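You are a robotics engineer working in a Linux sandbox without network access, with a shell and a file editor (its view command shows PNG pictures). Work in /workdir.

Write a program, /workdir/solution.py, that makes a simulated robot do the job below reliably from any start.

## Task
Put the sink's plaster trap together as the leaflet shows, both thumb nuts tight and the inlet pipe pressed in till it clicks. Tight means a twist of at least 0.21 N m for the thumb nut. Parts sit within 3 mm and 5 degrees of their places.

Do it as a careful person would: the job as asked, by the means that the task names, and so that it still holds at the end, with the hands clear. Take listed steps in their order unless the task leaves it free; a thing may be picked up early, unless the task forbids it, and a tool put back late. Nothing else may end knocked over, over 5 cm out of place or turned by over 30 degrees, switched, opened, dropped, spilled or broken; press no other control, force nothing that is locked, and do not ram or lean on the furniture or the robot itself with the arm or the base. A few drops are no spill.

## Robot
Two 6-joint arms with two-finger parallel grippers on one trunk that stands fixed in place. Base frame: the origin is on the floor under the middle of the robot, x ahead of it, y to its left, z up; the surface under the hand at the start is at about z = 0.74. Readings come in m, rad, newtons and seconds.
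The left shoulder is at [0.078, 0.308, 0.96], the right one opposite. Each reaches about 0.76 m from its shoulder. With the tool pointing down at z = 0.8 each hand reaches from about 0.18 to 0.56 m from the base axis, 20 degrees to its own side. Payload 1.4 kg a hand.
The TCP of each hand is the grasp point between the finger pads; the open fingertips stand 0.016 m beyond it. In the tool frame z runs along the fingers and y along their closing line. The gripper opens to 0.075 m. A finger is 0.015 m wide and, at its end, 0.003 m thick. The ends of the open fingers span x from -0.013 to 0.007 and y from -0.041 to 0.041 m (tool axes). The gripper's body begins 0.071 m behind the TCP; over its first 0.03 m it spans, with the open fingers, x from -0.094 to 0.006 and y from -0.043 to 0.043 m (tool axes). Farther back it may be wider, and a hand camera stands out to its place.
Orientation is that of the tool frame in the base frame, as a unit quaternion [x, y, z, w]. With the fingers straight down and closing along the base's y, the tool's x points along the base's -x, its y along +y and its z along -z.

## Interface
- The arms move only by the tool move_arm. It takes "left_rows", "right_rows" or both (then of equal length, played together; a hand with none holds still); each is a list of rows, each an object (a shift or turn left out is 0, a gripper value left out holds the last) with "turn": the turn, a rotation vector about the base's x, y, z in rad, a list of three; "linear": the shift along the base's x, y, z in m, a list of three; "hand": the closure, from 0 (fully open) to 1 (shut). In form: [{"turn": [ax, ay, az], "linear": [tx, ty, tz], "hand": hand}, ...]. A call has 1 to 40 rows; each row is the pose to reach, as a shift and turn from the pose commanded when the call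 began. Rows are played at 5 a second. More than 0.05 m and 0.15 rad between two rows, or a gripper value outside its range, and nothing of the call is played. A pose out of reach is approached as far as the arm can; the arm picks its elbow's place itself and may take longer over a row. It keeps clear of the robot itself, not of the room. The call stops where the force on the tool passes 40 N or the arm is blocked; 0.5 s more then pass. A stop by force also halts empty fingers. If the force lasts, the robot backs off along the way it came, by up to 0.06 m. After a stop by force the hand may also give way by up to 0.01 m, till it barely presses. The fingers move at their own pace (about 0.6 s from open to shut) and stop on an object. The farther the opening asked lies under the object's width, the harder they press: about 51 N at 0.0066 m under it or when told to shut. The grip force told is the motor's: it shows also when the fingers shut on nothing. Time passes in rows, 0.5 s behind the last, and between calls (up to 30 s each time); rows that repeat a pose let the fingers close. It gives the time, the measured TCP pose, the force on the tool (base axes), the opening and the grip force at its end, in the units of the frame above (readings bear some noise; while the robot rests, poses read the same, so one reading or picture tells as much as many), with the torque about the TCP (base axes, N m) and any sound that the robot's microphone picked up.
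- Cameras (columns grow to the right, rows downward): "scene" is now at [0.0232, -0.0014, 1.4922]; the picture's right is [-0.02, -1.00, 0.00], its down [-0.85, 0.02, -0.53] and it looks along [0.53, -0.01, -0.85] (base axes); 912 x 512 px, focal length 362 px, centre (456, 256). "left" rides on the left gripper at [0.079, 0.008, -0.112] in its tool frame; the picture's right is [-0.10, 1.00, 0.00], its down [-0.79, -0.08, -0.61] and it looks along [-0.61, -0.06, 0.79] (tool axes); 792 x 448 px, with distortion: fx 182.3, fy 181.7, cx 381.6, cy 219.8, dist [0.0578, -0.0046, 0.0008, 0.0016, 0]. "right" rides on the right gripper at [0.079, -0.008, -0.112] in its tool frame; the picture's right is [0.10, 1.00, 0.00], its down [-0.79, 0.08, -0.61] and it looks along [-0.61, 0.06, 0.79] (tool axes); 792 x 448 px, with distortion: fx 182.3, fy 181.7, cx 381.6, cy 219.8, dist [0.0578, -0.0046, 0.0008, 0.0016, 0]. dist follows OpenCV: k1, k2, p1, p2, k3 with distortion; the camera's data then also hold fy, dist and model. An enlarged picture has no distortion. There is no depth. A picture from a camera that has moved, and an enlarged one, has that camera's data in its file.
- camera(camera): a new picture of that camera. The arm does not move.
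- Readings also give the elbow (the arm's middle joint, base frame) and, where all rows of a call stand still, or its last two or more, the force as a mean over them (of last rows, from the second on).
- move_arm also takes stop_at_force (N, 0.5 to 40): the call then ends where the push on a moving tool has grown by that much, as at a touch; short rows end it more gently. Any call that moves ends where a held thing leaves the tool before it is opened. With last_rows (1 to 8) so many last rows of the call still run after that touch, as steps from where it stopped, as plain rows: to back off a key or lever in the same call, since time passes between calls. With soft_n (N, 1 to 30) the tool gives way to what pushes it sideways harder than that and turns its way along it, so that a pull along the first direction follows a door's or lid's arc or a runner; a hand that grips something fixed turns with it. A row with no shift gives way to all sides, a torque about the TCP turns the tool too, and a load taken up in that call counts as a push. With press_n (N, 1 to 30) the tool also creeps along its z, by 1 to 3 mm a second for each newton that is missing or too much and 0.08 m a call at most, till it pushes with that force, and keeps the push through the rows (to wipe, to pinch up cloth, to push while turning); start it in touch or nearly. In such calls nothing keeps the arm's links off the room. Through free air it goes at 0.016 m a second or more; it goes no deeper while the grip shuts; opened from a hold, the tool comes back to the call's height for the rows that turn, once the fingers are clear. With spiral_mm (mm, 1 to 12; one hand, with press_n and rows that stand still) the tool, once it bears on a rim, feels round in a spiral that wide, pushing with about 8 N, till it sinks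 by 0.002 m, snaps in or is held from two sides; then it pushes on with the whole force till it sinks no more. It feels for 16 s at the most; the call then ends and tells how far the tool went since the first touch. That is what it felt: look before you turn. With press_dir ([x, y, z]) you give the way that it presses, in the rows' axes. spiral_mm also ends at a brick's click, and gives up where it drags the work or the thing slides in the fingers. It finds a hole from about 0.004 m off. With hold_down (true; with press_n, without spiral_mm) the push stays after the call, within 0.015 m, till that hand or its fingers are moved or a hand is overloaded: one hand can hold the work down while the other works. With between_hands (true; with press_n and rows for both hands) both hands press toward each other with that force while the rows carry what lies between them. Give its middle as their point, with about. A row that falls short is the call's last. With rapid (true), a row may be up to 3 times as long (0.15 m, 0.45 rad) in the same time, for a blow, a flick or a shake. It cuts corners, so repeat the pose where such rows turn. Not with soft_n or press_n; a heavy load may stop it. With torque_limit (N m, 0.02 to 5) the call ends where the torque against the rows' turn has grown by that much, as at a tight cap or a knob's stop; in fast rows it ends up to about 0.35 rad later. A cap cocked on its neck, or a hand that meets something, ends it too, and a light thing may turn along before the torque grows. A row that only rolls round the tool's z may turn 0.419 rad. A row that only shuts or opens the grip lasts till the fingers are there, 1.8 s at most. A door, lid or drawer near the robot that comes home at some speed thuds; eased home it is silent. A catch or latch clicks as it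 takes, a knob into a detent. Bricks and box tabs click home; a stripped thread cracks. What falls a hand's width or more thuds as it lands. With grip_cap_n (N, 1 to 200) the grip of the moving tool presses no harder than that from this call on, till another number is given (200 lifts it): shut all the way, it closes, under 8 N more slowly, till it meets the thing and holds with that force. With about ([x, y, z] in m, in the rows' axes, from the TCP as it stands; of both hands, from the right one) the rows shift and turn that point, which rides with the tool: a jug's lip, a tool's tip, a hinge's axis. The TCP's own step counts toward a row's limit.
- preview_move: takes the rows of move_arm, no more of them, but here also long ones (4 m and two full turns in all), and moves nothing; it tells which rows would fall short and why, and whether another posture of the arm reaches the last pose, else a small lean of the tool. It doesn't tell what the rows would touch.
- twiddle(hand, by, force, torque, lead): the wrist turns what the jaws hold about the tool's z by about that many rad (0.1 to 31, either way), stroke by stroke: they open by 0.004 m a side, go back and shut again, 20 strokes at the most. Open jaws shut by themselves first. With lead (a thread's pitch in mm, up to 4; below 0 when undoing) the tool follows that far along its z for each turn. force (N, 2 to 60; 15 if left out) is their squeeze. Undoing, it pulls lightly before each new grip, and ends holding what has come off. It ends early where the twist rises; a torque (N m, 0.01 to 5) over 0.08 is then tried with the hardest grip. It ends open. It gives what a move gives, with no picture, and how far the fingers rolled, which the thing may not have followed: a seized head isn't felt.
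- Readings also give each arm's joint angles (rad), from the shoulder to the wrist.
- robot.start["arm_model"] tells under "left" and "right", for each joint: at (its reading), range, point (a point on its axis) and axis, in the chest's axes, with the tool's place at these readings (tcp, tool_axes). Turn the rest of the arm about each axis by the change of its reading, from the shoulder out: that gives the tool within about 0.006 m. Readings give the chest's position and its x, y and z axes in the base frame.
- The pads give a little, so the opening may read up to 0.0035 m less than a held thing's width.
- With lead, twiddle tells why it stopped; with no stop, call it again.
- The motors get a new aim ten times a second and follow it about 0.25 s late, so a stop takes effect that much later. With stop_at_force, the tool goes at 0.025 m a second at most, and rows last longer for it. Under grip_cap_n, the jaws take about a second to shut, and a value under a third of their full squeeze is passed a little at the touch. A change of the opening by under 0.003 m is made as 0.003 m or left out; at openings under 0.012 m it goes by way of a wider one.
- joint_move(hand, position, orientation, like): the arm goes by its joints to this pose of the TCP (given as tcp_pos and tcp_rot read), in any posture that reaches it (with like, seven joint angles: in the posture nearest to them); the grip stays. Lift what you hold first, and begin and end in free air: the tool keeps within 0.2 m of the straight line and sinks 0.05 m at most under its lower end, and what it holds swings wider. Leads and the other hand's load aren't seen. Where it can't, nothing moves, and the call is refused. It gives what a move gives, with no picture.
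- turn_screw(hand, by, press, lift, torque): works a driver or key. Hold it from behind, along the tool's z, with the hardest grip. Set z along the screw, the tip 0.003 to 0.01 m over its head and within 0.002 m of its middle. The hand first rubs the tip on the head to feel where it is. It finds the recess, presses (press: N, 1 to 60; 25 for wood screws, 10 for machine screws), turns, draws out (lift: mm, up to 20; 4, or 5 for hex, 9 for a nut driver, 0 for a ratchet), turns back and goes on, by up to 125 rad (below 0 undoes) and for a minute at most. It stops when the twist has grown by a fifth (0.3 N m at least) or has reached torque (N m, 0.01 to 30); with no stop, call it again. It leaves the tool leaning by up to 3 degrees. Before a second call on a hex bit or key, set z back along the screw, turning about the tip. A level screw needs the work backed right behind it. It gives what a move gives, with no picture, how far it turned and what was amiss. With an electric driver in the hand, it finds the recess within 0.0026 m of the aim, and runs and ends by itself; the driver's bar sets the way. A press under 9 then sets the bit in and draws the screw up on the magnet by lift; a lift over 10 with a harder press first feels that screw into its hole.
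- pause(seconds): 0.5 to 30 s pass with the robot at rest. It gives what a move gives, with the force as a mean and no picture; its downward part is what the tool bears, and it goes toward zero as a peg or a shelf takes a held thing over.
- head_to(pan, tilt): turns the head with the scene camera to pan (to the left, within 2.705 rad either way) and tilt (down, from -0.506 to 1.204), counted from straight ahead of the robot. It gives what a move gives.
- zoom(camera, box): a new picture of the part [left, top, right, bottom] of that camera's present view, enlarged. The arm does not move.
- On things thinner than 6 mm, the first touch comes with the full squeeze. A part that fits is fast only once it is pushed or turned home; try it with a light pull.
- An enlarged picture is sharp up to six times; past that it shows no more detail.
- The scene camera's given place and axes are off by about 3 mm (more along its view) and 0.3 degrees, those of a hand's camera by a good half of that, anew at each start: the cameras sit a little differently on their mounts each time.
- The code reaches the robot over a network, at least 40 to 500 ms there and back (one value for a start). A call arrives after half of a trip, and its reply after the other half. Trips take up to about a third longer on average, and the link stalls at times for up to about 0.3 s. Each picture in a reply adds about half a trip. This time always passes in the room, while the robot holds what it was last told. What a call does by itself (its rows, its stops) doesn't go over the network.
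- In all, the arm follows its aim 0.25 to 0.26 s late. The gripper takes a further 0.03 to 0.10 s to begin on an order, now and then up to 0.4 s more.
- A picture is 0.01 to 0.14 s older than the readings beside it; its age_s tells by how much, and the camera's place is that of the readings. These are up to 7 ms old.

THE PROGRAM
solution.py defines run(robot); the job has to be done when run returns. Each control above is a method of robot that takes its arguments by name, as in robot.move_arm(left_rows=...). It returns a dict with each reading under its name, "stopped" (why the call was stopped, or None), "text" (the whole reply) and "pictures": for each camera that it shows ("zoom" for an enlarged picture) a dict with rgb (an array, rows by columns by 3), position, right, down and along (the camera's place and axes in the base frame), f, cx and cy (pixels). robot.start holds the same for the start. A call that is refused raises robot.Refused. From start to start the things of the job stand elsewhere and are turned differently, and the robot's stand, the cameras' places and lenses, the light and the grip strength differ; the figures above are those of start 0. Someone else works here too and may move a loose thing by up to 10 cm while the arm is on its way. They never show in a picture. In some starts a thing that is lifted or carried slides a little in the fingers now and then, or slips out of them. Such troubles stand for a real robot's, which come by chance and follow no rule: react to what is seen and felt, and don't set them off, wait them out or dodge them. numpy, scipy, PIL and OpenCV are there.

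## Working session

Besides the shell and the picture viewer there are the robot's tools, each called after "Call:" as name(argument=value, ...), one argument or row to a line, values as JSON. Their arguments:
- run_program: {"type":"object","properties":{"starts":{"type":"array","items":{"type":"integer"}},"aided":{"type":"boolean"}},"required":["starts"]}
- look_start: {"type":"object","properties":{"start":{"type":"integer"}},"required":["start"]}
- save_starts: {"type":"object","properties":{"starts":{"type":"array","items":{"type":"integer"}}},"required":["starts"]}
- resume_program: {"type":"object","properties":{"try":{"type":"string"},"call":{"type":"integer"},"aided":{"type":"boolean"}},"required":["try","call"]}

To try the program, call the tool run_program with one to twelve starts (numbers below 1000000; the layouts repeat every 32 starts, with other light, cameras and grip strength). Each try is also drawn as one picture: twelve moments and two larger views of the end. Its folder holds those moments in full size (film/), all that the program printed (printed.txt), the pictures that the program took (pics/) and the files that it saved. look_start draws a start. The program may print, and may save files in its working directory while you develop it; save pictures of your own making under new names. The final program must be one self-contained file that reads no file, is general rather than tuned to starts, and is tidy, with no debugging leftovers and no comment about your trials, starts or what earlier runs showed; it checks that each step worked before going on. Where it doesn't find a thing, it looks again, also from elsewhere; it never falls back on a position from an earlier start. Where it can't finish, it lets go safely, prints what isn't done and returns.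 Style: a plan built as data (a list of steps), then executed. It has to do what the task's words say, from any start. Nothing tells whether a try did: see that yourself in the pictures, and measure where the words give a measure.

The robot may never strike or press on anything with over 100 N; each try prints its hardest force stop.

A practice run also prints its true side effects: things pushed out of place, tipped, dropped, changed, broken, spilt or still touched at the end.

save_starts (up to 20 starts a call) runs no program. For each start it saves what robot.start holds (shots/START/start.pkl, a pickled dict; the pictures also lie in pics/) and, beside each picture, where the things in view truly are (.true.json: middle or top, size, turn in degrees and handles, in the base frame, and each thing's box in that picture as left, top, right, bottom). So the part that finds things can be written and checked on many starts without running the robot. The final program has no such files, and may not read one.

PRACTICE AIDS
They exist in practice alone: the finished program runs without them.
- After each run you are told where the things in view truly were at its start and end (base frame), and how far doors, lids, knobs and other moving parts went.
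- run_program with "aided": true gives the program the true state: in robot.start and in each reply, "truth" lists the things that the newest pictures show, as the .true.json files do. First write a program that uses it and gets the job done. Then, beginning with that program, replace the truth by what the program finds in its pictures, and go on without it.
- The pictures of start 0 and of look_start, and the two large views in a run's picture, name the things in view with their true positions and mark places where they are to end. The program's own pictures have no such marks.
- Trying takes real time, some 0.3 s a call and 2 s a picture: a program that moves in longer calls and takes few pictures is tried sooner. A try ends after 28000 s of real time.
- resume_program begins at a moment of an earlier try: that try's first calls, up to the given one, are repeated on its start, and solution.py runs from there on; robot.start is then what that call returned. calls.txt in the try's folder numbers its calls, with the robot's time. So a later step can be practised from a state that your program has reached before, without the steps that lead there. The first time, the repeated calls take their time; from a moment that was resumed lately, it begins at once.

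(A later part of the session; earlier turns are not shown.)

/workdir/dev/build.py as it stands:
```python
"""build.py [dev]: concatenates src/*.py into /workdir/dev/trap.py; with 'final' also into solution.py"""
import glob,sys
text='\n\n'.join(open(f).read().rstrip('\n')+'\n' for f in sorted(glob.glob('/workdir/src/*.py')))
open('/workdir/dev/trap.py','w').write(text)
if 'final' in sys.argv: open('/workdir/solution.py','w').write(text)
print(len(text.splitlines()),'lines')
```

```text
truly, at the start (base frame, m): trap tank middle [0.589, -0.051, 0.792], turned -89.0 degrees; tall blue weir middle [0.5, 0.15, 0.784], turned -90.0 degrees; middle yellow weir middle [0.5, 0.11, 0.779], turned -90.0 degrees; low green weir middle [0.5, 0.19, 0.774], turned -90.0 degrees; strainer basket middle [0.557, -0.255, 0.778], turned -86.0 degrees; trap lid middle [0.382, -0.032, 0.753], turned -89.0 degrees; thumb nut middle [0.368, -0.268, 0.748], turned -144.0 degrees; thumb nut middle [0.439, -0.289, 0.748], turned -3.0 degrees; inlet pipe middle [0.419, -0.183, 0.759], turned 34.0 degrees; brown mailer right front ear middle [0.338, 0.499, 0.741], turned to -0.0 degrees (shut 90.0, open 0.0); yellow pot middle [0.4, 0.352, 0.754], turned -78.0 degrees; brown mailer right inner wall middle [0.411, 0.434, 0.741], turned to 0.0 degrees (shut 90.0, open 0.0); brown mailer right wall top middle [0.411, 0.462, 0.741], turned to 0.0 degrees (shut 90.0, open 0.0); brown mailer right outer wall middle [0.411, 0.491, 0.741], turned to -0.0 degrees (shut 90.0, open 0.0); plaster tablet middle [0.485, 0.348, 0.75], turned -4.0 degrees; brown mailer right back ear middle [0.484, 0.499, 0.741], turned to 0.0 degrees (shut 90.0, open 0.0)
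truly, at the end (base frame, m): trap tank middle [0.405, -0.093, 0.792], turned -161.0 degrees; tall blue weir middle [0.443, -0.08, 0.782], turned -161.0 degrees; middle yellow weir middle [0.405, -0.094, 0.777], turned -161.0 degrees; low green weir middle [0.366, -0.107, 0.772], turned -161.0 degrees; strainer basket middle [0.475, -0.068, 0.782], turned -54.0 degrees; trap lid middle [0.417, -0.088, 0.837], turned -161.0 degrees; thumb nut middle [0.396, -0.028, 0.837], turned -42.0 degrees; thumb nut middle [0.439, -0.149, 0.837], turned 22.0 degrees; inlet pipe middle [0.475, -0.068, 0.858], turned 155.0 degrees; brown mailer right front ear middle [0.338, 0.499, 0.741], turned to -0.0 degrees (shut 90.0, open 0.0); brown mailer front wall middle [0.337, 0.62, 0.741], turned to 0.0 degrees (shut 90.0, open 0.0); yellow pot middle [0.4, 0.352, 0.754], turned -78.0 degrees; brown mailer right wall top middle [0.411, 0.462, 0.741], turned to 0.0 degrees (shut 90.0, open 0.0); brown mailer right inner wall middle [0.411, 0.434, 0.741], turned to 0.0 degrees (shut 90.0, open 0.0); brown mailer right outer wall middle [0.411, 0.491, 0.741], turned to -0.0 degrees (shut 90.0, open 0.0); brown mailer middle [0.411, 0.62, 0.741], turned -90.0 degrees
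truly, parts that move: brown mailer right front ear turns from 90 (shut) to 0 (open) degrees: -0 at the start, -0 to -0 on the way, -0 at the end; brown mailer right inner wall turns from 90 (shut) to 0 (open) degrees: 0 at the start, 0 to 0 on the way, 0 at the end; brown mailer right wall top turns from 90 (shut) to 0 (open) degrees: 0 at the start, 0 to 0 on the way, 0 at the end; brown mailer right outer wall turns from 90 (shut) to 0 (open) degrees: -0 at the start, -0 to -0 on the way, -0 at the end; brown mailer right back ear turns from 90 (shut) to 0 (open) degrees: 0 at the start, 0 to 0 on the way, 0 at the end; brown mailer front wall turns from 90 (shut) to 0 (open) degrees: 0 at the start, 0 to 0 on the way, 0 at the end; brown mailer right lid wing turns from 90 (shut) to 0 (open) degrees: 0 at the start, 0 to 0 on the way, 0 at the end
Done: slide the green weir into its slots.
Done: slide the blue weir into its slots.
Done: slide the yellow weir into its slots.
Trying again: the basket is not where it was.
Done: stand the basket in its ring.
Done: put the lid on.
Done: run the first nut down.
Done: run the second nut down and tighten it.
Done: tighten the first nut.
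Done: press the inlet pipe in.
The trap is put together.

start 371: the program ran to its end; ended at 1282 s after 690 calls; force stops 0; side effects: none; picture: runs/053_start371/film.png
truly, at the start (base frame, m): trap tank middle [0.528, -0.048, 0.792], turned -94.0 degrees; tall blue weir middle [0.45, 0.15, 0.784], turned -90.0 degrees; middle yellow weir middle [0.45, 0.11, 0.779], turned -90.0 degrees; low green weir middle [0.45, 0.19, 0.774], turned -90.0 degrees; strainer basket middle [0.516, -0.235, 0.778], turned 57.0 degrees; trap lid middle [0.332, -0.024, 0.753], turned -87.0 degrees; thumb nut middle [0.335, -0.182, 0.748], turned -91.0 degrees; thumb nut middle [0.27, -0.18, 0.748], turned 62.0 degrees; inlet pipe middle [0.59, -0.209, 0.759], turned -99.0 degrees; yellow pot middle [0.35, 0.352, 0.754], turned -78.0 degrees; brown mailer right inner wall middle [0.361, 0.434, 0.741], turned to 0.0 degrees (shut 90.0, open 0.0); brown mailer right front ear middle [0.288, 0.499, 0.741], turned to -0.0 degrees (shut 90.0, open 0.0); brown mailer right wall top middle [0.361, 0.462, 0.741], turned to 0.0 degrees (shut 90.0, open 0.0); brown mailer right outer wall middle [0.361, 0.491, 0.741], turned to -0.0 degrees (shut 90.0, open 0.0); plaster tablet middle [0.435, 0.348, 0.75], turned -4.0 degrees; brown mailer right back ear middle [0.434, 0.499, 0.741], turned to 0.0 degrees (shut 90.0, open 0.0)
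truly, at the end (base frame, m): trap tank middle [0.321, -0.044, 0.792], turned -97.0 degrees; tall blue weir middle [0.326, -0.003, 0.782], turned -97.0 degrees; middle yellow weir middle [0.322, -0.043, 0.777], turned -97.0 degrees; low green weir middle [0.317, -0.084, 0.772], turned -97.0 degrees; strainer basket middle [0.331, 0.031, 0.782], turned 112.0 degrees; trap lid middle [0.322, -0.031, 0.837], turned -97.0 degrees; thumb nut middle [0.259, -0.023, 0.837], turned 81.0 degrees; thumb nut middle [0.387, -0.038, 0.837], turned -124.0 degrees; inlet pipe middle [0.329, 0.03, 0.858], turned -141.0 degrees; brown mailer right front ear middle [0.288, 0.499, 0.741], turned to -0.0 degrees (shut 90.0, open 0.0); brown mailer right wall top middle [0.361, 0.462, 0.741], turned to 0.0 degrees (shut 90.0, open 0.0); brown mailer right inner wall middle [0.361, 0.434, 0.741], turned to 0.0 degrees (shut 90.0, open 0.0); brown mailer right outer wall middle [0.361, 0.491, 0.741], turned to -0.0 degrees (shut 90.0, open 0.0); yellow pot middle [0.35, 0.352, 0.754], turned -78.0 degrees; brown mailer front wall middle [0.287, 0.62, 0.741], turned to 0.0 degrees (shut 90.0, open 0.0); brown mailer middle [0.361, 0.62, 0.741], turned -90.0 degrees
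truly, parts that move: brown mailer right inner wall turns from 90 (shut) to 0 (open) degrees: 0 at the start, 0 to 0 on the way, 0 at the end; brown mailer right front ear turns from 90 (shut) to 0 (open) degrees: -0 at the start, -0 to -0 on the way, -0 at the end; brown mailer right wall top turns from 90 (shut) to 0 (open) degrees: 0 at the start, 0 to 0 on the way, 0 at the end; brown mailer right outer wall turns from 90 (shut) to 0 (open) degrees: -0 at the start, -0 to -0 on the way, -0 at the end; brown mailer right back ear turns from 90 (shut) to 0 (open) degrees: 0 at the start, 0 to 0 on the way, 0 at the end; brown mailer front wall turns from 90 (shut) to 0 (open) degrees: 0 at the start, 0 to 0 on the way, 0 at the end; brown mailer right lid wing turns from 90 (shut) to 0 (open) degrees: 0 at the start, 0 to 0 on the way, 0 at the end
Done: slide the green weir into its slots.
Done: slide the blue weir into its slots.
Done: slide the yellow weir into its slots.
Done: stand the basket in its ring.
Done: put the lid on.
Done: run the first nut down.
Done: run the second nut down and tighten it.
Done: tighten the first nut.
Done: press the inlet pipe in.
The trap is put together.

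start 372: the program ran to its end; ended at 1245 s after 698 calls; force stops 0; side effects: none; picture: runs/053_start372/film.png
truly, at the start (base frame, m): trap tank middle [0.578, 0.085, 0.792], turned -90.0 degrees; tall blue weir middle [0.5, 0.3, 0.784], turned -90.0 degrees; middle yellow weir middle [0.5, 0.26, 0.779], turned -90.0 degrees; low green weir middle [0.5, 0.34, 0.774], turned -90.0 degrees; strainer basket middle [0.606, -0.085, 0.778], turned -146.0 degrees; trap lid middle [0.356, 0.12, 0.753], turned -94.0 degrees; thumb nut middle [0.327, -0.031, 0.748], turned 165.0 degrees; thumb nut middle [0.423, -0.031, 0.748], turned 38.0 degrees; inlet pipe middle [0.509, -0.101, 0.759], turned -28.0 degrees; yellow pot middle [0.4, 0.502, 0.754], turned -78.0 degrees
truly, at the end (base frame, m): trap tank middle [0.442, 0.088, 0.792], turned -48.0 degrees; tall blue weir middle [0.414, 0.119, 0.782], turned -48.0 degrees; middle yellow weir middle [0.441, 0.088, 0.777], turned -48.0 degrees; low green weir middle [0.469, 0.058, 0.772], turned -48.0 degrees; strainer basket middle [0.391, 0.144, 0.782], turned 162.0 degrees; trap lid middle [0.432, 0.097, 0.837], turned -48.0 degrees; thumb nut middle [0.481, 0.14, 0.837], turned -79.0 degrees; thumb nut middle [0.385, 0.055, 0.837], turned -172.0 degrees; inlet pipe middle [0.391, 0.143, 0.858], turned -63.0 degrees; yellow pot middle [0.4, 0.502, 0.754], turned -78.0 degrees; brown mailer right front ear middle [0.338, 0.649, 0.741], turned to -0.0 degrees (shut 90.0, open 0.0); brown mailer right inner wall middle [0.411, 0.584, 0.741], turned to 0.0 degrees (shut 90.0, open 0.0); brown mailer right wall top middle [0.411, 0.612, 0.741], turned to 0.0 degrees (shut 90.0, open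 0.0); brown mailer right outer wall middle [0.411, 0.641, 0.741], turned to -0.0 degrees (shut 90.0, open 0.0); plaster tablet middle [0.485, 0.498, 0.75], turned -4.0 degrees; brown mailer front wall middle [0.337, 0.77, 0.741], turned to 0.0 degrees (shut 90.0, open 0.0)
truly, parts that move: brown mailer right front ear turns from 90 (shut) to 0 (open) degrees: -0 at the start, -0 to -0 on the way, -0 at the end; brown mailer right inner wall turns from 90 (shut) to 0 (open) degrees: 0 at the start, 0 to 0 on the way, 0 at the end; brown mailer right wall top turns from 90 (shut) to 0 (open) degrees: 0 at the start, 0 to 0 on the way, 0 at the end; brown mailer right outer wall turns from 90 (shut) to 0 (open) degrees: -0 at the start, -0 to -0 on the way, -0 at the end; brown mailer front wall turns from 90 (shut) to 0 (open) degrees: 0 at the start, 0 to 0 on the way, 0 at the end; brown mailer right back ear turns from 90 (shut) to 0 (open) degrees: 0 at the start, 0 to 0 on the way, 0 at the end; brown mailer right lid wing turns from 90 (shut) to 0 (open) degrees: 0 at the start, 0 to 0 on the way, 0 at the end
Done: slide the green weir into its slots.
Done: slide the blue weir into its slots.
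Done: slide the yellow weir into its slots.
Done: stand the basket in its ring.
Done: put the lid on.
Done: run the first nut down.
Done: run the second nut down and tighten it.
Done: tighten the first nut.
Done: press the inlet pipe in.
The trap is put together.
```

View /workdir/runs/053_start30/film.png

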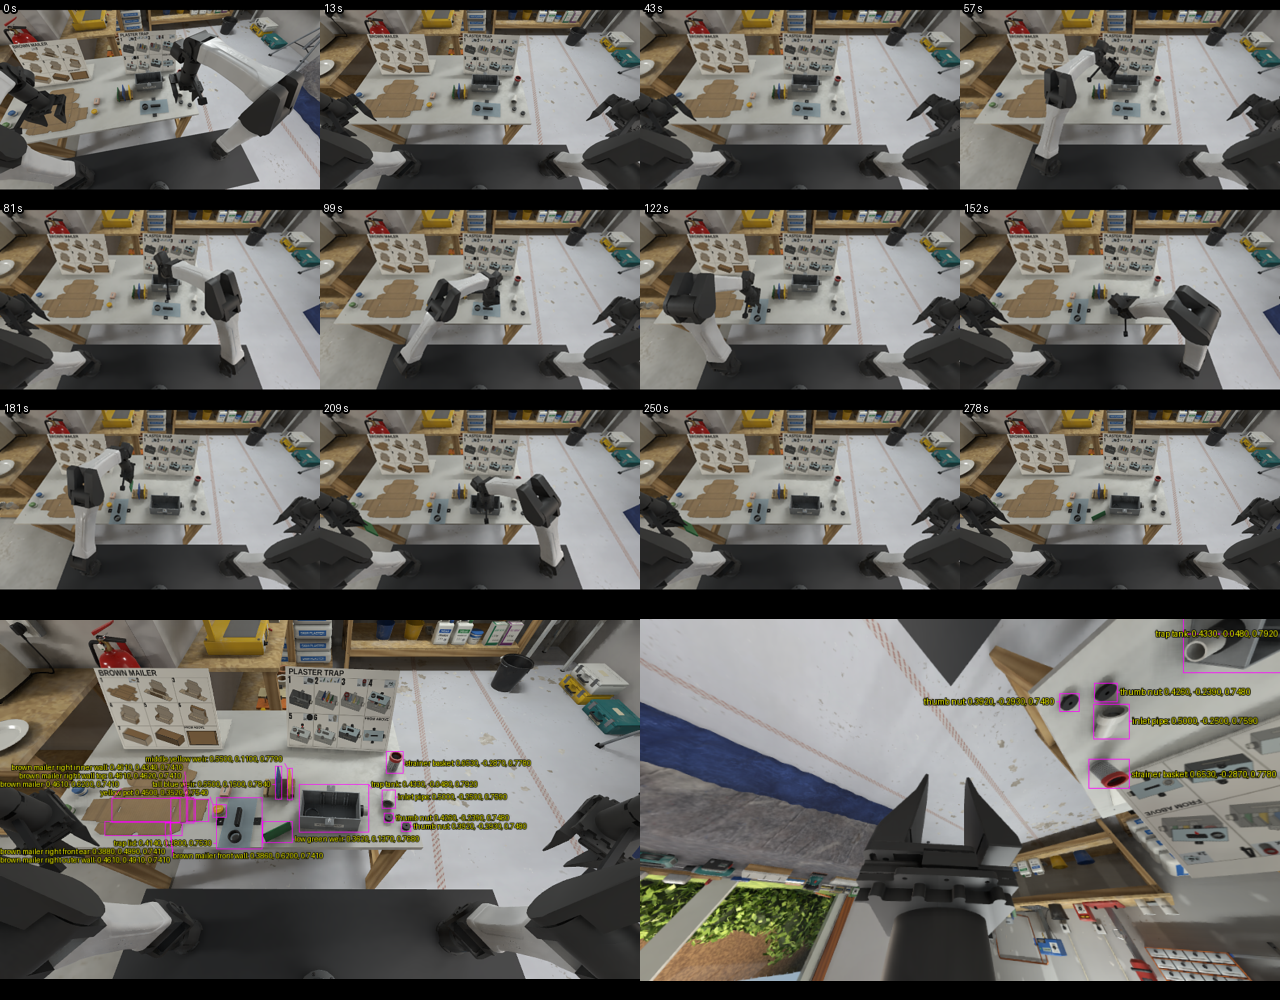

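```bash
cd /workdir/runs/053_start30; ls; cut -c1-170 calls.txt | sed -n 60,125p; cat ../../dev/head.py; sed -n 1,200p ../../dev/hooks.py
```

```text
calls.txt
film
film.png
pics
printed.txt
solution.py
60 154.1 s move_arm
61 156.3 s move_arm
62 162.4 s move_arm
63 162.8 s zoom
64 163.4 s zoom
65 171.9 s move_arm
66 172.2 s zoom
67 174.2 s move_arm
68 174.5 s zoom
69 176.4 s move_arm
70 177.7 s move_arm
71 180.8 s move_arm
72 181.2 s zoom
73 183.4 s move_arm
74 187.9 s move_arm
75 188.3 s zoom
76 197.0 s move_arm
77 197.3 s zoom
78 199.3 s move_arm
79 199.6 s zoom
80 201.5 s move_arm
81 204.8 s move_arm
82 208.8 s move_arm
83 210.6 s move_arm
84 211.9 s move_arm
85 213.2 s move_arm
86 214.5 s move_arm
87 216.1 s move_arm
88 218.2 s move_arm
89 224.0 s move_arm
90 225.2 s move_arm
91 226.5 s move_arm
92 226.9 s zoom
93 227.5 s zoom
94 229.7 s move_arm
95 231.0 s move_arm
96 231.3 s zoom
97 233.4 s move_arm
98 234.7 s move_arm
99 235.1 s zoom
100 237.3 s move_arm
101 238.6 s move_arm
102 239.0 s zoom
103 241.3 s move_arm
104 242.6 s move_arm
105 243.0 s zoom
106 245.1 s move_arm
107 246.5 s move_arm
108 246.8 s zoom
109 249.1 s move_arm
110 250.4 s move_arm
111 250.7 s zoom
112 253.0 s move_arm
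113 258.9 s move_arm
114 259.2 s zoom
115 264.5 s move_arm
116 265.6 s move_arm
117 268.9 s move_arm
118 270.3 s move_arm
119 272.6 s move_arm
120 278.3 s move_arm
import os;os.environ['OMP_NUM_THREADS']='1'
import sys; sys.path.insert(0,'/workdir/dev')
from trap import *
import rec,hooks,time,traceback
"""Development logging and overlays, patched onto trap.py."""
import sys,time,pickle,os,numpy as np,cv2,trap
from trap import *
from PIL import Image
np.set_printoptions(precision=1,suppress=True,linewidth=170)
KEEP={'dir':None,'depth':0}
def short(T): return '(%.1f %.1f %.1f y%.1f t%.1f)'%(*(T[:3,3]*1000),yaw_of(T)/DEG,tilt_of(T)/DEG)
def say(*a): print('  '*KEEP['depth']+' '.join(map(str,a)))
def overlay(view,items,path):
    im=np.clip(view.rgb,0,255).astype(np.uint8).copy()
    for pixels,col in items:
        for u in pixels:
            if abs(u).max()<3000: cv2.circle(im,(int(u[0]*16),int(u[1]*16)),14,col,-1,cv2.LINE_AA,4)
    Image.fromarray(im).save(path,quality=88)
def show(h,tank):
    if h is None: return 'NONE'
    t=h.part.pose()@h.grasp.take;g=(h.goal if h.step is None else tank.pose()@h.goal);gt=g@h.grasp.hold
    return '%s %s take%s q%s spare %.0f -> %s %s q%s spare %.0f'%(h.arm.side,h.part.name+(' skew %d'%h.grasp.skew if h.grasp.skew else ''),short(t@spin(Y,np.pi)),h.arm.reach(t)[0]/DEG//1,h.arm.reach(t)[1]*1000,'seat' if h.step else 'spot',short(g),h.arm.reach(gt)[0]/DEG//1,h.arm.reach(gt)[1]*1000)
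def wrap(cls,name,before=None,after=None):
    if not hasattr(cls,name): return
    f=getattr(cls,name)
    def g(self,*a,**k):
        if before: say(before(self,*a,**k));KEEP['depth']+=1
        try: r=f(self,*a,**k)
        except Trouble as e:
            if not getattr(e,'told',0): say('TROUBLE',name,e);e.told=1
            raise
        finally: KEEP['depth']-=bool(before)
        if after:
            m=after(self,r,*a,**k)
            if m: say(m)
        return r
    setattr(cls,name,g)
def armstate(a,r,what):
    n=getattr(a.world.robot,'n',0);s='%s #%d %s at %s err %s'%(what,n,a.side[0],a.pose()[:3,3]*1000,(a.pose()-a.target())[:3,3]*1000)
    if r: s+=' F %s w %.1f'%(np.array(r[a.side+'_wrist_force']),a.opening*1000)+(' STOP '+r['stopped'] if r['stopped'] else '')
    if r and r.get('heard'): s+=' sound '+str(r['heard'])
    w=a.world
    if a.held and a.held is not w.tank and w.tank.local is not None and a.held.local is not None:
        T=inv(w.tank.pose())@a.held.pose()
        if np.abs(T[:2,3]).max()<.1: s+=' in tank '+short(T)
    return s
def install(save=None):
    KEEP['dir']=save
    fit0=World.fit;pic0=World.picture
    def picture(self,*a,**k):
        v=pic0(self,*a,**k);v.n=getattr(self.robot,'n',0);v.items=[];return v
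    def fit(self,view,part):
        pred=self.prediction(view,part)[0]();f=fit0(self,view,part)
        if f is None: say('. #%d %s %s: none'%(getattr(view,'n',0),view.camera,part.name));return f
        if KEEP['dir'] and hasattr(view,'n'):
            solids=[c.cell_contents for c in self.hider(view,[part]).__closure__][0]
            names={id(p.shape):p.name for p in self.parts}
            pickle.dump(dict(n=view.n,part=part.name,camera=view.camera,pred=pred,C=f.C,support=f.support,cov=1.5*self.belief.uncertainty(*self.prediction(view,part))+np.diag(spread(.3,.15)**2),cam=self.camera_pose(view.camera,view.reported),solids=[(names.get(id(sh)) or (sh.boxes,sh.tubes),T) for sh,T in solids]),open(KEEP['dir']+'/fits.pkl','ab'))
        m=part.shape.middle;d=(apply(f.C,m)-apply(pred,m))@self.camera_pose(view.camera,view.reported)[:3,:3].T
        say('. #%d %s %s: sup %.2f shown %.2f d %s r %.1f'%(getattr(view,'n',0),view.camera,part.name,f.support,f.shown,d*1000,part.shape.turn_between(pred,f.C)/DEG))
        if KEEP['dir'] and hasattr(view,'items'):
            view.items=[i for i in view.items if i[2] is not part]+[(edge_model(view,part.shape,f.C,self.hider(view,[part]))[0],(255,0,255) if f.support>SEEN else (255,0,0),part)]
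            overlay(view,[i[:2] for i in view.items],'%s/o%04d.jpg'%(KEEP['dir'],view.n))
        return f
    World.fit=fit;World.picture=picture
    for name in('go','slide','shake','grip','bear'): wrap(Arm,name,after=lambda s,r,*a,name=name,**k:armstate(s,r,name))
    if not hasattr(trap,'Fitter'): return
    for name in('take','work_loose','lift','seat','set_down','drag','release','survey','enter','lower','stroke','screw','press','withdraw','hunt','inspect'): wrap(Fitter,name,before=lambda s,*a,name=name,**k:name.upper())
    wrap(Fitter,'make',before=lambda s,h:'HOP '+show(h,s.tank))
    wrap(Arm,'anchor',after=lambda s,r:armstate(s,None,'anchor')+' behind %s lead %s'%(s.behind()/DEG,s.lead[:,0]/DEG))
    wrap(Arm,'roll_torque',after=lambda s,r,reply:'> %.0f:%.2f'%(s.roll(),r))
    wrap(Fitter,'inspect',after=lambda s,r,step:'off %s %s %s'%(step.part.name,step.part.parent is s.tank and round(s.height(step)/MM,1),step.done))
    wrap(Fitter,'survey',after=lambda s,r,a:'offsets %s base %s'%(a.offsets()/DEG,a.belief[a.side+' base']/spread(1,1)))
    wrap(World,'take_stock',before=lambda s,*a:'STOCK',after=lambda s,r,*a:'known '+' '.join(p.name+short(p.pose()) for p in s.known())+' clutter %d'%len(s.clutter))
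def checkpoint(f,extra=None):
    r=f.world.robot;f.world.robot=None;pickle.dump((f,extra),open('ck_%d.pkl'%r.n,'wb'));f.world.robot=r;say('CHECKPOINT',r.n)
def restore(run,n,robot):
    f,extra=pickle.load(open('/workdir/runs/%s/ck_%d.pkl'%(run,n),'rb'));f.world.robot=robot;robot.n=n;f.planner=Planner(f.world)
    if not hasattr(f,'unsurveyed'): f.unsurveyed=[]
    f.hops=f.troubles=0
    class Stub: start=pickle.load(open('/workdir/shots/0/start.pkl','rb'))
    for p,q in zip(f.world.parts,World(Stub).parts): p.shape,p.rests,p.sway=q.shape,(q.rests if len(q.rests) else p.rests),q.sway
    return f,extra
def fits(run,folder=None):
    """The dumped fits of a run, each with its view() and hidden()."""
    import rec
    class Stub: start=pickle.load(open('/workdir/shots/0/start.pkl','rb'))
    shapes={p.name:p.shape for p in World(Stub).parts};L=rec.load('/workdir/runs/'+run)
    first=len(open('/workdir/runs/'+run+'/calls.txt').readlines())-(len(L)-1);out=[];f=open((folder or '/workdir/runs/'+run+'/ov')+'/fits.pkl','rb')
    while True:
        try: d=pickle.load(f)
        except EOFError: return out
        def solid(x):
            if isinstance(x,str): return shapes[x]
            s=Shape();s.boxes,s.tubes=x;return s
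        d['shape']=shapes[d['part']]
        d['view']=lambda d=d:View(d['camera'],list(rec.filled(L[d['n']-first][2])['pictures'].values())[0])
        d['hidden']=lambda points,d=d:np.any([solid(x).hides(apply(T,points),T[:3,3]) for x,T in d['solids']],0)
        out.append(d)
def truth(w,*names):
    r=w.call('camera',camera='scene');T=r.get('truth') or [];T=T if isinstance(T,list) else T.get('things',[])
    tank=[t for t in T if t['name']=='trap tank']
    if not tank: return say('truth: no tank')
    B=on_table(*tank[0]['centre'][:2],tank[0]['yaw']*DEG)@pose((-.0135,0,0))
    say('TRUTH tank',tank[0]['centre'],tank[0]['yaw'],tank[0]['tilt'],'|',' '.join('%s %s y%s t%s'%(t['name'],apply(inv(B),t['centre'])*1000,t['yaw'],t['tilt']) for t in T if any(n in t['name'] for n in names) and np.abs(apply(inv(B),t['centre'])[:2]).max()<.1))
def harness(robot,resume=None,skip=(),checks=True,upto=9,most=5000,names=()):
    """Runs the real job with logging; resume=(run,n) goes on from a checkpoint."""
    import rec,traceback
    out=sys.stdout;sys.stdout=open('log.txt','w',buffering=1);os.mkdir('ov');install('ov');robot=rec.Recorder(robot)
    stock=World.take_stock;box={}
    def take_stock(w):
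        if checks and not box.pop('fresh',0): checkpoint(box['f'],box['steps'])
        stock(w)
    World.take_stock=take_stock
    try:
        if resume:
            f,steps=restore(*resume,robot);box['fresh']=1;new=assembly(f.world)
            if isinstance(steps,list):
                old={x.name:x for x in steps};steps=[s for s in new if s.name in old or (s.fasten=='screw' and 'tighten the second nut' in old)]
                for s in steps: s.done=getattr(old.get(s.name),'done',False)
            else: steps=[s for s in new if s.part.parent is not f.tank]
        else: f=Fitter(robot);steps=assembly(f.world);f.begin()
        if names: steps=[s for s in assembly(f.world) if any(n in s.name for n in names)]
        steps[:]=[s for s in steps if s.part.name not in skip];box.update(f=f,steps=steps)
        advance=Fitter.advance
        def limited(self,steps):
            if steps[0].number>upto or robot.n>most: steps.clear()
            else: say('AT #%d'%robot.n,time.strftime('%H:%M:%S'),'cpu %.0f'%time.process_time());advance(self,steps)
        Fitter.advance=limited
        f.carry_out(steps);print('FINAL #%d'%robot.n)
    except Exception: traceback.print_exc(limit=-3,file=sys.stdout)
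```

```bash
cd /workdir/dev; python3 build.py; (cat head.py; echo 'def run(robot): hooks.harness(robot, upto=1, most=100)') > ../solution.py
```

```text
2283 lines
```

Call:
run_program(
  starts=[30],
)

```text
start 30: the program ran to its end; ended at 267 s after 111 calls; force stops 0; side effects: none; picture: runs/054_start30/film.png
truly, at the start (base frame, m): trap tank middle [0.626, -0.051, 0.792], turned -92.0 degrees; tall blue weir middle [0.55, 0.15, 0.784], turned -90.0 degrees; middle yellow weir middle [0.55, 0.11, 0.779], turned -90.0 degrees; low green weir middle [0.55, 0.19, 0.774], turned -90.0 degrees; strainer basket middle [0.653, -0.287, 0.778], turned 51.0 degrees; trap lid middle [0.426, -0.046, 0.753], turned -95.0 degrees; thumb nut middle [0.392, -0.293, 0.748], turned 27.0 degrees; thumb nut middle [0.426, -0.239, 0.748], turned 49.0 degrees; inlet pipe middle [0.5, -0.25, 0.759], turned -21.0 degrees; brown mailer right front ear middle [0.388, 0.499, 0.741], turned to -0.0 degrees (shut 90.0, open 0.0); yellow pot middle [0.45, 0.352, 0.754], turned -78.0 degrees; brown mailer right inner wall middle [0.461, 0.434, 0.741], turned to 0.0 degrees (shut 90.0, open 0.0); brown mailer right wall top middle [0.461, 0.462, 0.741], turned to 0.0 degrees (shut 90.0, open 0.0); brown mailer right outer wall middle [0.461, 0.491, 0.741], turned to -0.0 degrees (shut 90.0, open 0.0); brown mailer front wall middle [0.386, 0.62, 0.741], turned to 0.0 degrees (shut 90.0, open 0.0); plaster tablet middle [0.535, 0.348, 0.75], turned -4.0 degrees
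truly, at the end (base frame, m): trap tank middle [0.435, -0.048, 0.792], turned -93.0 degrees; tall blue weir middle [0.437, -0.006, 0.782], turned -93.0 degrees; middle yellow weir middle [0.55, 0.11, 0.779], turned -90.0 degrees; low green weir middle [0.434, -0.089, 0.772], turned -93.0 degrees; strainer basket middle [0.653, -0.287, 0.778], turned 51.0 degrees; trap lid middle [0.415, 0.28, 0.753], turned 1.0 degrees; thumb nut middle [0.392, -0.293, 0.748], turned 27.0 degrees; thumb nut middle [0.426, -0.239, 0.748], turned 49.0 degrees; inlet pipe middle [0.5, -0.25, 0.759], turned -21.0 degrees; brown mailer right front ear middle [0.388, 0.499, 0.741], turned to -0.0 degrees (shut 90.0, open 0.0); brown mailer front wall middle [0.386, 0.62, 0.741], turned to 0.0 degrees (shut 90.0, open 0.0); yellow pot middle [0.45, 0.352, 0.754], turned -78.0 degrees; brown mailer right wall top middle [0.461, 0.462, 0.741], turned to 0.0 degrees (shut 90.0, open 0.0); brown mailer right inner wall middle [0.461, 0.434, 0.741], turned to 0.0 degrees (shut 90.0, open 0.0); brown mailer right outer wall middle [0.461, 0.491, 0.741], turned to -0.0 degrees (shut 90.0, open 0.0); brown mailer middle [0.461, 0.62, 0.741], turned -90.0 degrees
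truly, parts that move: brown mailer right front ear turns from 90 (shut) to 0 (open) degrees: -0 at the start, -0 to -0 on the way, -0 at the end; brown mailer right inner wall turns from 90 (shut) to 0 (open) degrees: 0 at the start, 0 to 0 on the way, 0 at the end; brown mailer right wall top turns from 90 (shut) to 0 (open) degrees: 0 at the start, 0 to 0 on the way, 0 at the end; brown mailer right outer wall turns from 90 (shut) to 0 (open) degrees: -0 at the start, -0 to -0 on the way, -0 at the end; brown mailer front wall turns from 90 (shut) to 0 (open) degrees: 0 at the start, 0 to 0 on the way, 0 at the end; brown mailer right back ear turns from 90 (shut) to 0 (open) degrees: 0 at the start, 0 to 0 on the way, 0 at the end; brown mailer right lid wing turns from 90 (shut) to 0 (open) degrees: 0 at the start, 0 to 0 on the way, 0 at the end
```

```bash
cd /workdir/dev; python3 lg.py 054_start30 -b | cut -c1-220 | tail -50; grep -n "offsets" ../runs/054_start30/log.txt; ls ../runs/054_start30; sed -n '/HOP left green/,/Done/p' ../runs/054_start30/log.txt | grep -v "scene green" | cut -c1-170 | head -70
```

```text
== 054_start30
anchor #2 l at [188.4 461.4 1040.6] err [-1.5 -2.3 1.1] behind [-0.2 -0.2 0.4 -0. -0.2 0.6] lead [0. 0. 0. 0. 0. 0.]
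anchor #4 r at [186. -461.7 1038.5] err [-3.9 2. -1. ] behind [-0.3 0.4 -0.6 -0. -0.4 -0.2] lead [0. 0. 0. 0. 0. 0.]
ck 23  anchor #25 l at [578.4 48.5 913.5] err [1.7 0.8 1.3] behind [0.3 0.8 -0.5 0. -0.6 -0.7] lead [0. 0. 0. 0. 0. 0.]
anchor #27 l at [526.7 -34.8 907. ] err [-1.7 1.3 -5.3] behind [0.2 -1.1 0.3 -0.5 0.5 0.3] lead [0. -0.3 -0.2 -0.2 0.2 -0. ]
anchor #29 l at [200.4 465.7 1042.3] err [0.7 0.5 2.3] behind [-0.3 -0.3 0.3 0.6 -0.3 -0.4] lead [-0. 0.1 -0.2 0. 0.1 -0. ]
anchor #30 r at [566.6 -137.7 891.2] err [-1.1 -2.4 -2.5] behind [0.3 0.8 -0.9 -0.4 -0.6 -0.2] lead [0.1 0. -0.3 -0.1 -0.3 0.1]
anchor #32 r at [528.1 -33.3 911.9] err [-0.2 2.6 -0.3] behind [0.2 0.6 -0.7 0.4 0.6 0.5] lead [0.1 -0. -0.2 -0. -0. 0.1]
anchor #34 r at [187.1 -467.9 1042.6] err [0.7 -0. 1.9] behind [-0.2 -0.3 0.4 0.5 -0.3 -0. ] lead [0.1 0.2 -0.2 0.1 0.1 0.2]
HOP left lid take(423.9 -41.8 765.2 y-94.8 t15.0) spare 53 -> spot (410.0 280.0 740.0 y0.0 t0.0) spare 97
anchor #35 l at [425.8 -42.9 813.1] err [1.9 -1.1 2.9] behind [0.3 1.1 0.4 -0.3 -0.1 -0.3] lead [-0. 0.2 -0.2 0.1 0.1 -0. ]
anchor #43 l at [405.2 284.4 807.8] err [-3.1 4.5 -5.3] behind [0.4 0. 0.4 -0.6 0.4 0.7] lead [-0. -0.1 -0.2 -0. 0.1 0.1]
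anchor #48 l at [199.7 463.2 1039.2] err [-0.6 -0.2 0.8] behind [-0.1 -0.3 -0.9 0.7 -0.1 0.1] lead [0. 0. -0.2 0.1 0.1 0.2]
ck 48  HOP right tank take(550.2 -32.7 824.0 y-2.5 t39.9) spare 69 -> spot (430.0 -30.0 740.0 y-92.5 t0.0) spare 31
anchor #51 r at [550.7 -31. 869.7] err [0.5 1.7 0.7] behind [0.1 0.3 1.3 -1. 0.3 0.2] lead [0. 0.1 0.1 -0.2 -0. 0.1]
anchor #62 r at [186.9 -468.4 1040.9] err [0.8 0.2 0.4] behind [-0.3 -0.4 -0.6 0.4 -0.5 -0.4] lead [-0. 0.1 0.1 -0.2 -0. 0. ]
ck 62  HOP left green weir take(545.1 191.8 798.9 y-1.8 t30.2) spare 119 -> seat (430.7 -86.9 744.0 y-93.2 t0.1) spare 63
anchor #65 l at [547.5 194.6 847.8] err [2.4 0.1 3.8] behind [0.3 0.8 -0.5 -0.5 0.3 0.3] lead [0.1 0.1 -0.1 0. 0. 0.2]
anchor #73 l at [424.8 -88. 894.6] err [-0.4 -1. -7.5] in tank (54.7 -1.3 101.0 y0.1 t0.7) behind [0.2 -1.5 0.8 -0.5 0.5 0.3] lead [0.1 0.1 -0.1 0. 0. 0.2]
anchor #89 l at [198.1 463.6 1037.8] err [-0.3 -2.2 0. ] behind [-0.5 -0.3 0.3 0.3 -0.5 -0.7] lead [-0.1 0.2 -0.2 -0.1 -0. -0. ]
ck 89  off green weir 0.0 True
Done: slide the green weir into its slots.
HOP left blue weir take(544.2 151.6 819.8 y-0.6 t20.1) spare 63 -> seat (435.1 -5.0 744.2 y-93.2 t0.1) spare 81
anchor #92 l at [545.1 153.1 865.5] err [0.8 -0.3 0.6] behind [0.3 1. -1.1 0. 0.5 0.4] lead [-0. 0.2 -0.3 0.1 0. 0. ]
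anchor #100 l at [429.7 -5.2 917.6] err [-0.4 -0.1 -5.2] in tank (-28.6 -1.4 103.4 y0.0 t1.0) behind [0.3 -1.4 1. -0.9 0.5 0.3] lead [-0. -0.1 -0.1 0.1 0. -0. ]
anchor #109 l at [196.2 463.7 1037.8] err [-1.8 -1.7 0.4] behind [-0.2 -0.3 0.3 0.3 -0.3 -0.3] lead [0. 0.1 -0.1 0. 0.1 0. ]
ck 109  off blue weir 0.0 True
Done: slide the blue weir into its slots.
FINAL #111
46:offsets [0.1 0.2 0.6 2.4 1.1 1.1] base [ 9.7  1.6  0.   0.   0.  -0. ]
56:offsets [-0.6  0.2  0.2 -0.2 -2.6  1.5] base [-2.1 -3.8  0.8 -0.  -0.  -0.1]
calls.txt
ck_109.pkl
ck_23.pkl
ck_48.pkl
ck_62.pkl
ck_89.pkl
film
film.png
log.txt
ov
pics
printed.txt
rec.pkl
solution.py
HOP left green weir take(545.1 191.8 798.9 y-1.8 t30.2) q[ 15.  41.  93.  17. 100.  11.] spare 119 -> seat (430.7 -86.9 744.0 y-93.2 t0.1) q[ 51.  52.  70.  35. 111.  43.
  TAKE
    go #65 l at [547.5 194.6 847.8] err [2.4 0.1 3.8] F [-4.5  2.4  0.9] w 26.7
    anchor #65 l at [547.5 194.6 847.8] err [2.4 0.1 3.8] behind [ 0.3  0.8 -0.5 -0.5  0.3  0.3] lead [ 0.1  0.1 -0.1  0.   0.   0.2]
    . #66 left green weir: sup 0.73 shown 0.81 d [-3.4  0.3 -2.2] r 2.8
    slide #67 l at [542.8 194.7 819.8] err [-1.8  0.2  1.3] F [-2.1  0.6  2.2] w 26.7
    . #68 left green weir: sup 0.74 shown 0.80 d [-1.2 -0.7 -0.6] r 0.2
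    slide #69 l at [545.2 195.  799.6] err [0.6 0.6 1. ] F [-0.3  0.5  1.3] w 26.7
    grip #70 l at [544.7 195.  798.6] err [0.1 0.6 0. ] F [-2.2  1.8  1.8] w 3.9
  LIFT
    . #72 left green weir: sup 0.78 shown 0.68 d [0.2 0.3 0.7] r 1.6
  ENTER
    go #73 l at [424.8 -88.  894.6] err [-0.4 -1.  -7.5] F [ 2.9 -4.6 -0.2] w 3.9 in tank (54.7 -1.3 101.0 y0.1 t0.7)
    anchor #73 l at [424.8 -88.  894.6] err [-0.4 -1.  -7.5] in tank (54.7 -1.3 101.0 y0.1 t0.7) behind [ 0.2 -1.5  0.8 -0.5  0.5  0.3] lead [ 0.1  0.1 -0.1  0.   0.   0.
    . #74 left green weir: sup 0.66 shown 0.68 d [-0.8  0.4  1.2] r 0.4
    . #74 left tank: sup 0.54 shown 0.92 d [ 1.1 -0.4  1.8] r 0.2
    slide #75 l at [425.  -86.7 877.1] err [-1.1  0.5 -7.5] F [ 3.  -4.2  0.4] w 3.9 in tank (53.3 -1.4 83.9 y0.1 t0.6)
    slide #76 l at [424.4 -86.7 895.2] err [-1.7  0.5 -4.2] F [-0.8  1.3 -1.4] w 3.9 in tank (53.2 -2.0 102.0 y0.2 t0.6)
    slide #77 l at [425.7 -88.8 885.1] err [-0.3 -1.7  0.7] F [ 2.4 -3.1  0.3] w 3.9 in tank (55.7 -0.3 91.9 y0.1 t0.1)
    . #78 left green weir: sup 0.63 shown 0.68 d [-0.4  0.6  0.8] r 0.4
    . #78 left tank: sup 0.52 shown 0.93 d [0.7 0.6 0.2] r 0.1
    . #79 scene tank: sup 0.60 shown 0.31 d [-0.1 -0.   0.3] r 0.1
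    shake #80 l at [428.  -88.  874.1] err [ 1.8 -0.9 10.8] F [-1.8  2.5  0.4] w 3.9 in tank (55.2 2.9 81.1 y0.1 t1.0)
    slide #82 l at [426.4 -87.4 887.6] err [ 0.4 -0.2  3.4] F [ 1.8 -1.1  1.1] w 3.9 in tank (54.3 0.8 94.5 y0.1 t0.5)
    . #83 left green weir: sup 0.66 shown 0.72 d [-2.7  0.2 -1. ] r 2.4
    . #83 left tank: sup 0.53 shown 0.91 d [ 0.1  0.  -0.2] r 0.1
    . #84 scene tank: sup 0.60 shown 0.33 d [-0.3 -0.1  0.2] r 0.1
    shake #85 l at [427.9 -86.6 863.6] err [-0.8  0.3  0.9] F [-0.6  0.4 -0.1] w 3.9 in tank (53.1 0.2 71.0 y0.0 t0.3)
  LOWER
    slide #86 l at [426.2 -88.2 796.2] err [-1.4 -1.   1.6] F [-0.2 -0.2  1. ] w 3.9 in tank (55.0 -1.3 3.6 y-0.1 t0.2)
    RELEASE
      grip #87 l at [426.3 -88.2 795.9] err [-1.3 -1.   1.3] F [0.  0.5 0.4] w 14.0
go #89 l at [ 198.1  463.6 1037.8] err [-0.3 -2.2  0. ] F [3.9 1.2 2.6] w 14.0
anchor #89 l at [ 198.1  463.6 1037.8] err [-0.3 -2.2  0. ] behind [-0.5 -0.3  0.3  0.3 -0.5 -0.7] lead [-0.1  0.2 -0.2 -0.1 -0.  -0. ]
WITHDRAW
CHECKPOINT 89
STOCK
  . #90 scene tank: sup 0.60 shown 0.98 d [-0.1 -0.   0. ] r 0.0
  . #90 scene lid: sup 0.55 shown 1.00 d [-0.  -0.1  0.2] r 0.1
  . #90 scene blue weir: sup 0.64 shown 0.86 d [-0.3 -0.2 -0.2] r 0.2
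  . #90 scene yellow weir: sup 0.60 shown 0.85 d [-0.7 -0.  -0.3] r 0.1
  . #90 scene basket: sup 0.76 shown 1.00 d [ 0.2 -0.  -0.3] r 0.0
  . #90 scene first nut: sup 0.75 shown 1.00 d [ 0.  -0.1 -0.2] r 0.0
  . #90 scene second nut: sup 0.64 shown 1.00 d [ 0.2 -0.1 -0.1] r 0.0
  . #90 scene pipe: sup 0.50 shown 1.00 d [ 0.1  0.1 -0.3] r 0.1
known tank(433.5 -33.0 740.1 y-93.2 t0.1) lid(412.9 282.9 740.1 y0.5 t0.1) blue weir(549.0 153.3 746.0 y89.9 t1.4) yellow weir(548.2 112.5 746.0 y89.9 t0.7) green weir(43
INSPECT
  . #91 scene tank: sup 0.65 shown 0.98 d [-0.2 -0.1  0.3] r 0.1
off green weir 0.0 True
Done: slide the green weir into its slots.
```

```bash
cd /workdir/runs/053_start30; ls pics | grep png | tr '\n' ' '; python3 - <<'EOF'
from PIL import Image
import glob
fs=[f for f in sorted(glob.glob('pics/*.png'))]
print(len(fs))
sel=fs[-22:-6]
W,H=456,256
im=Image.new('RGB',(W*4,H*4))
from PIL import ImageDraw
for k,f in enumerate(sel):
    a=Image.open(f).convert('RGB').resize((W,H));ImageDraw.Draw(a).text((4,4),f,fill=(255,255,0));im.paste(a,(k%4*W,k//4*H))
im.save('/workdir/pics/m30.png')
EOF
```

```text
000_left.png 000_right.png 000_scene.png 007_scene.png 008_zoom.png 009_zoom.png 011_zoom.png 012_zoom.png 013_zoom.png 014_zoom.png 015_zoom.png 016_scene.png 017_zoom.png 018_zoom.png 019_zoom.png 020_zoom.png 021_zoom.png 023_zoom.png 024_zoom.png 025_zoom.png 026_zoom.png 028_zoom.png 031_zoom.png 033_zoom.png 038_zoom.png 041_zoom.png 046_zoom.png 048_zoom.png 053_zoom.png 056_zoom.png 062_zoom.png 063_zoom.png 066_zoom.png 068_zoom.png 079_zoom.png 080_zoom.png 083_zoom.png 085_zoom.png 089_zoom.png 093_zoom.png 096_zoom.png 098_zoom.png 113_zoom.png 114_zoom.png 117_zoom.png 120_zoom.png 124_zoom.png 127_zoom.png 130_zoom.png 134_zoom.png 137_zoom.png 51
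```

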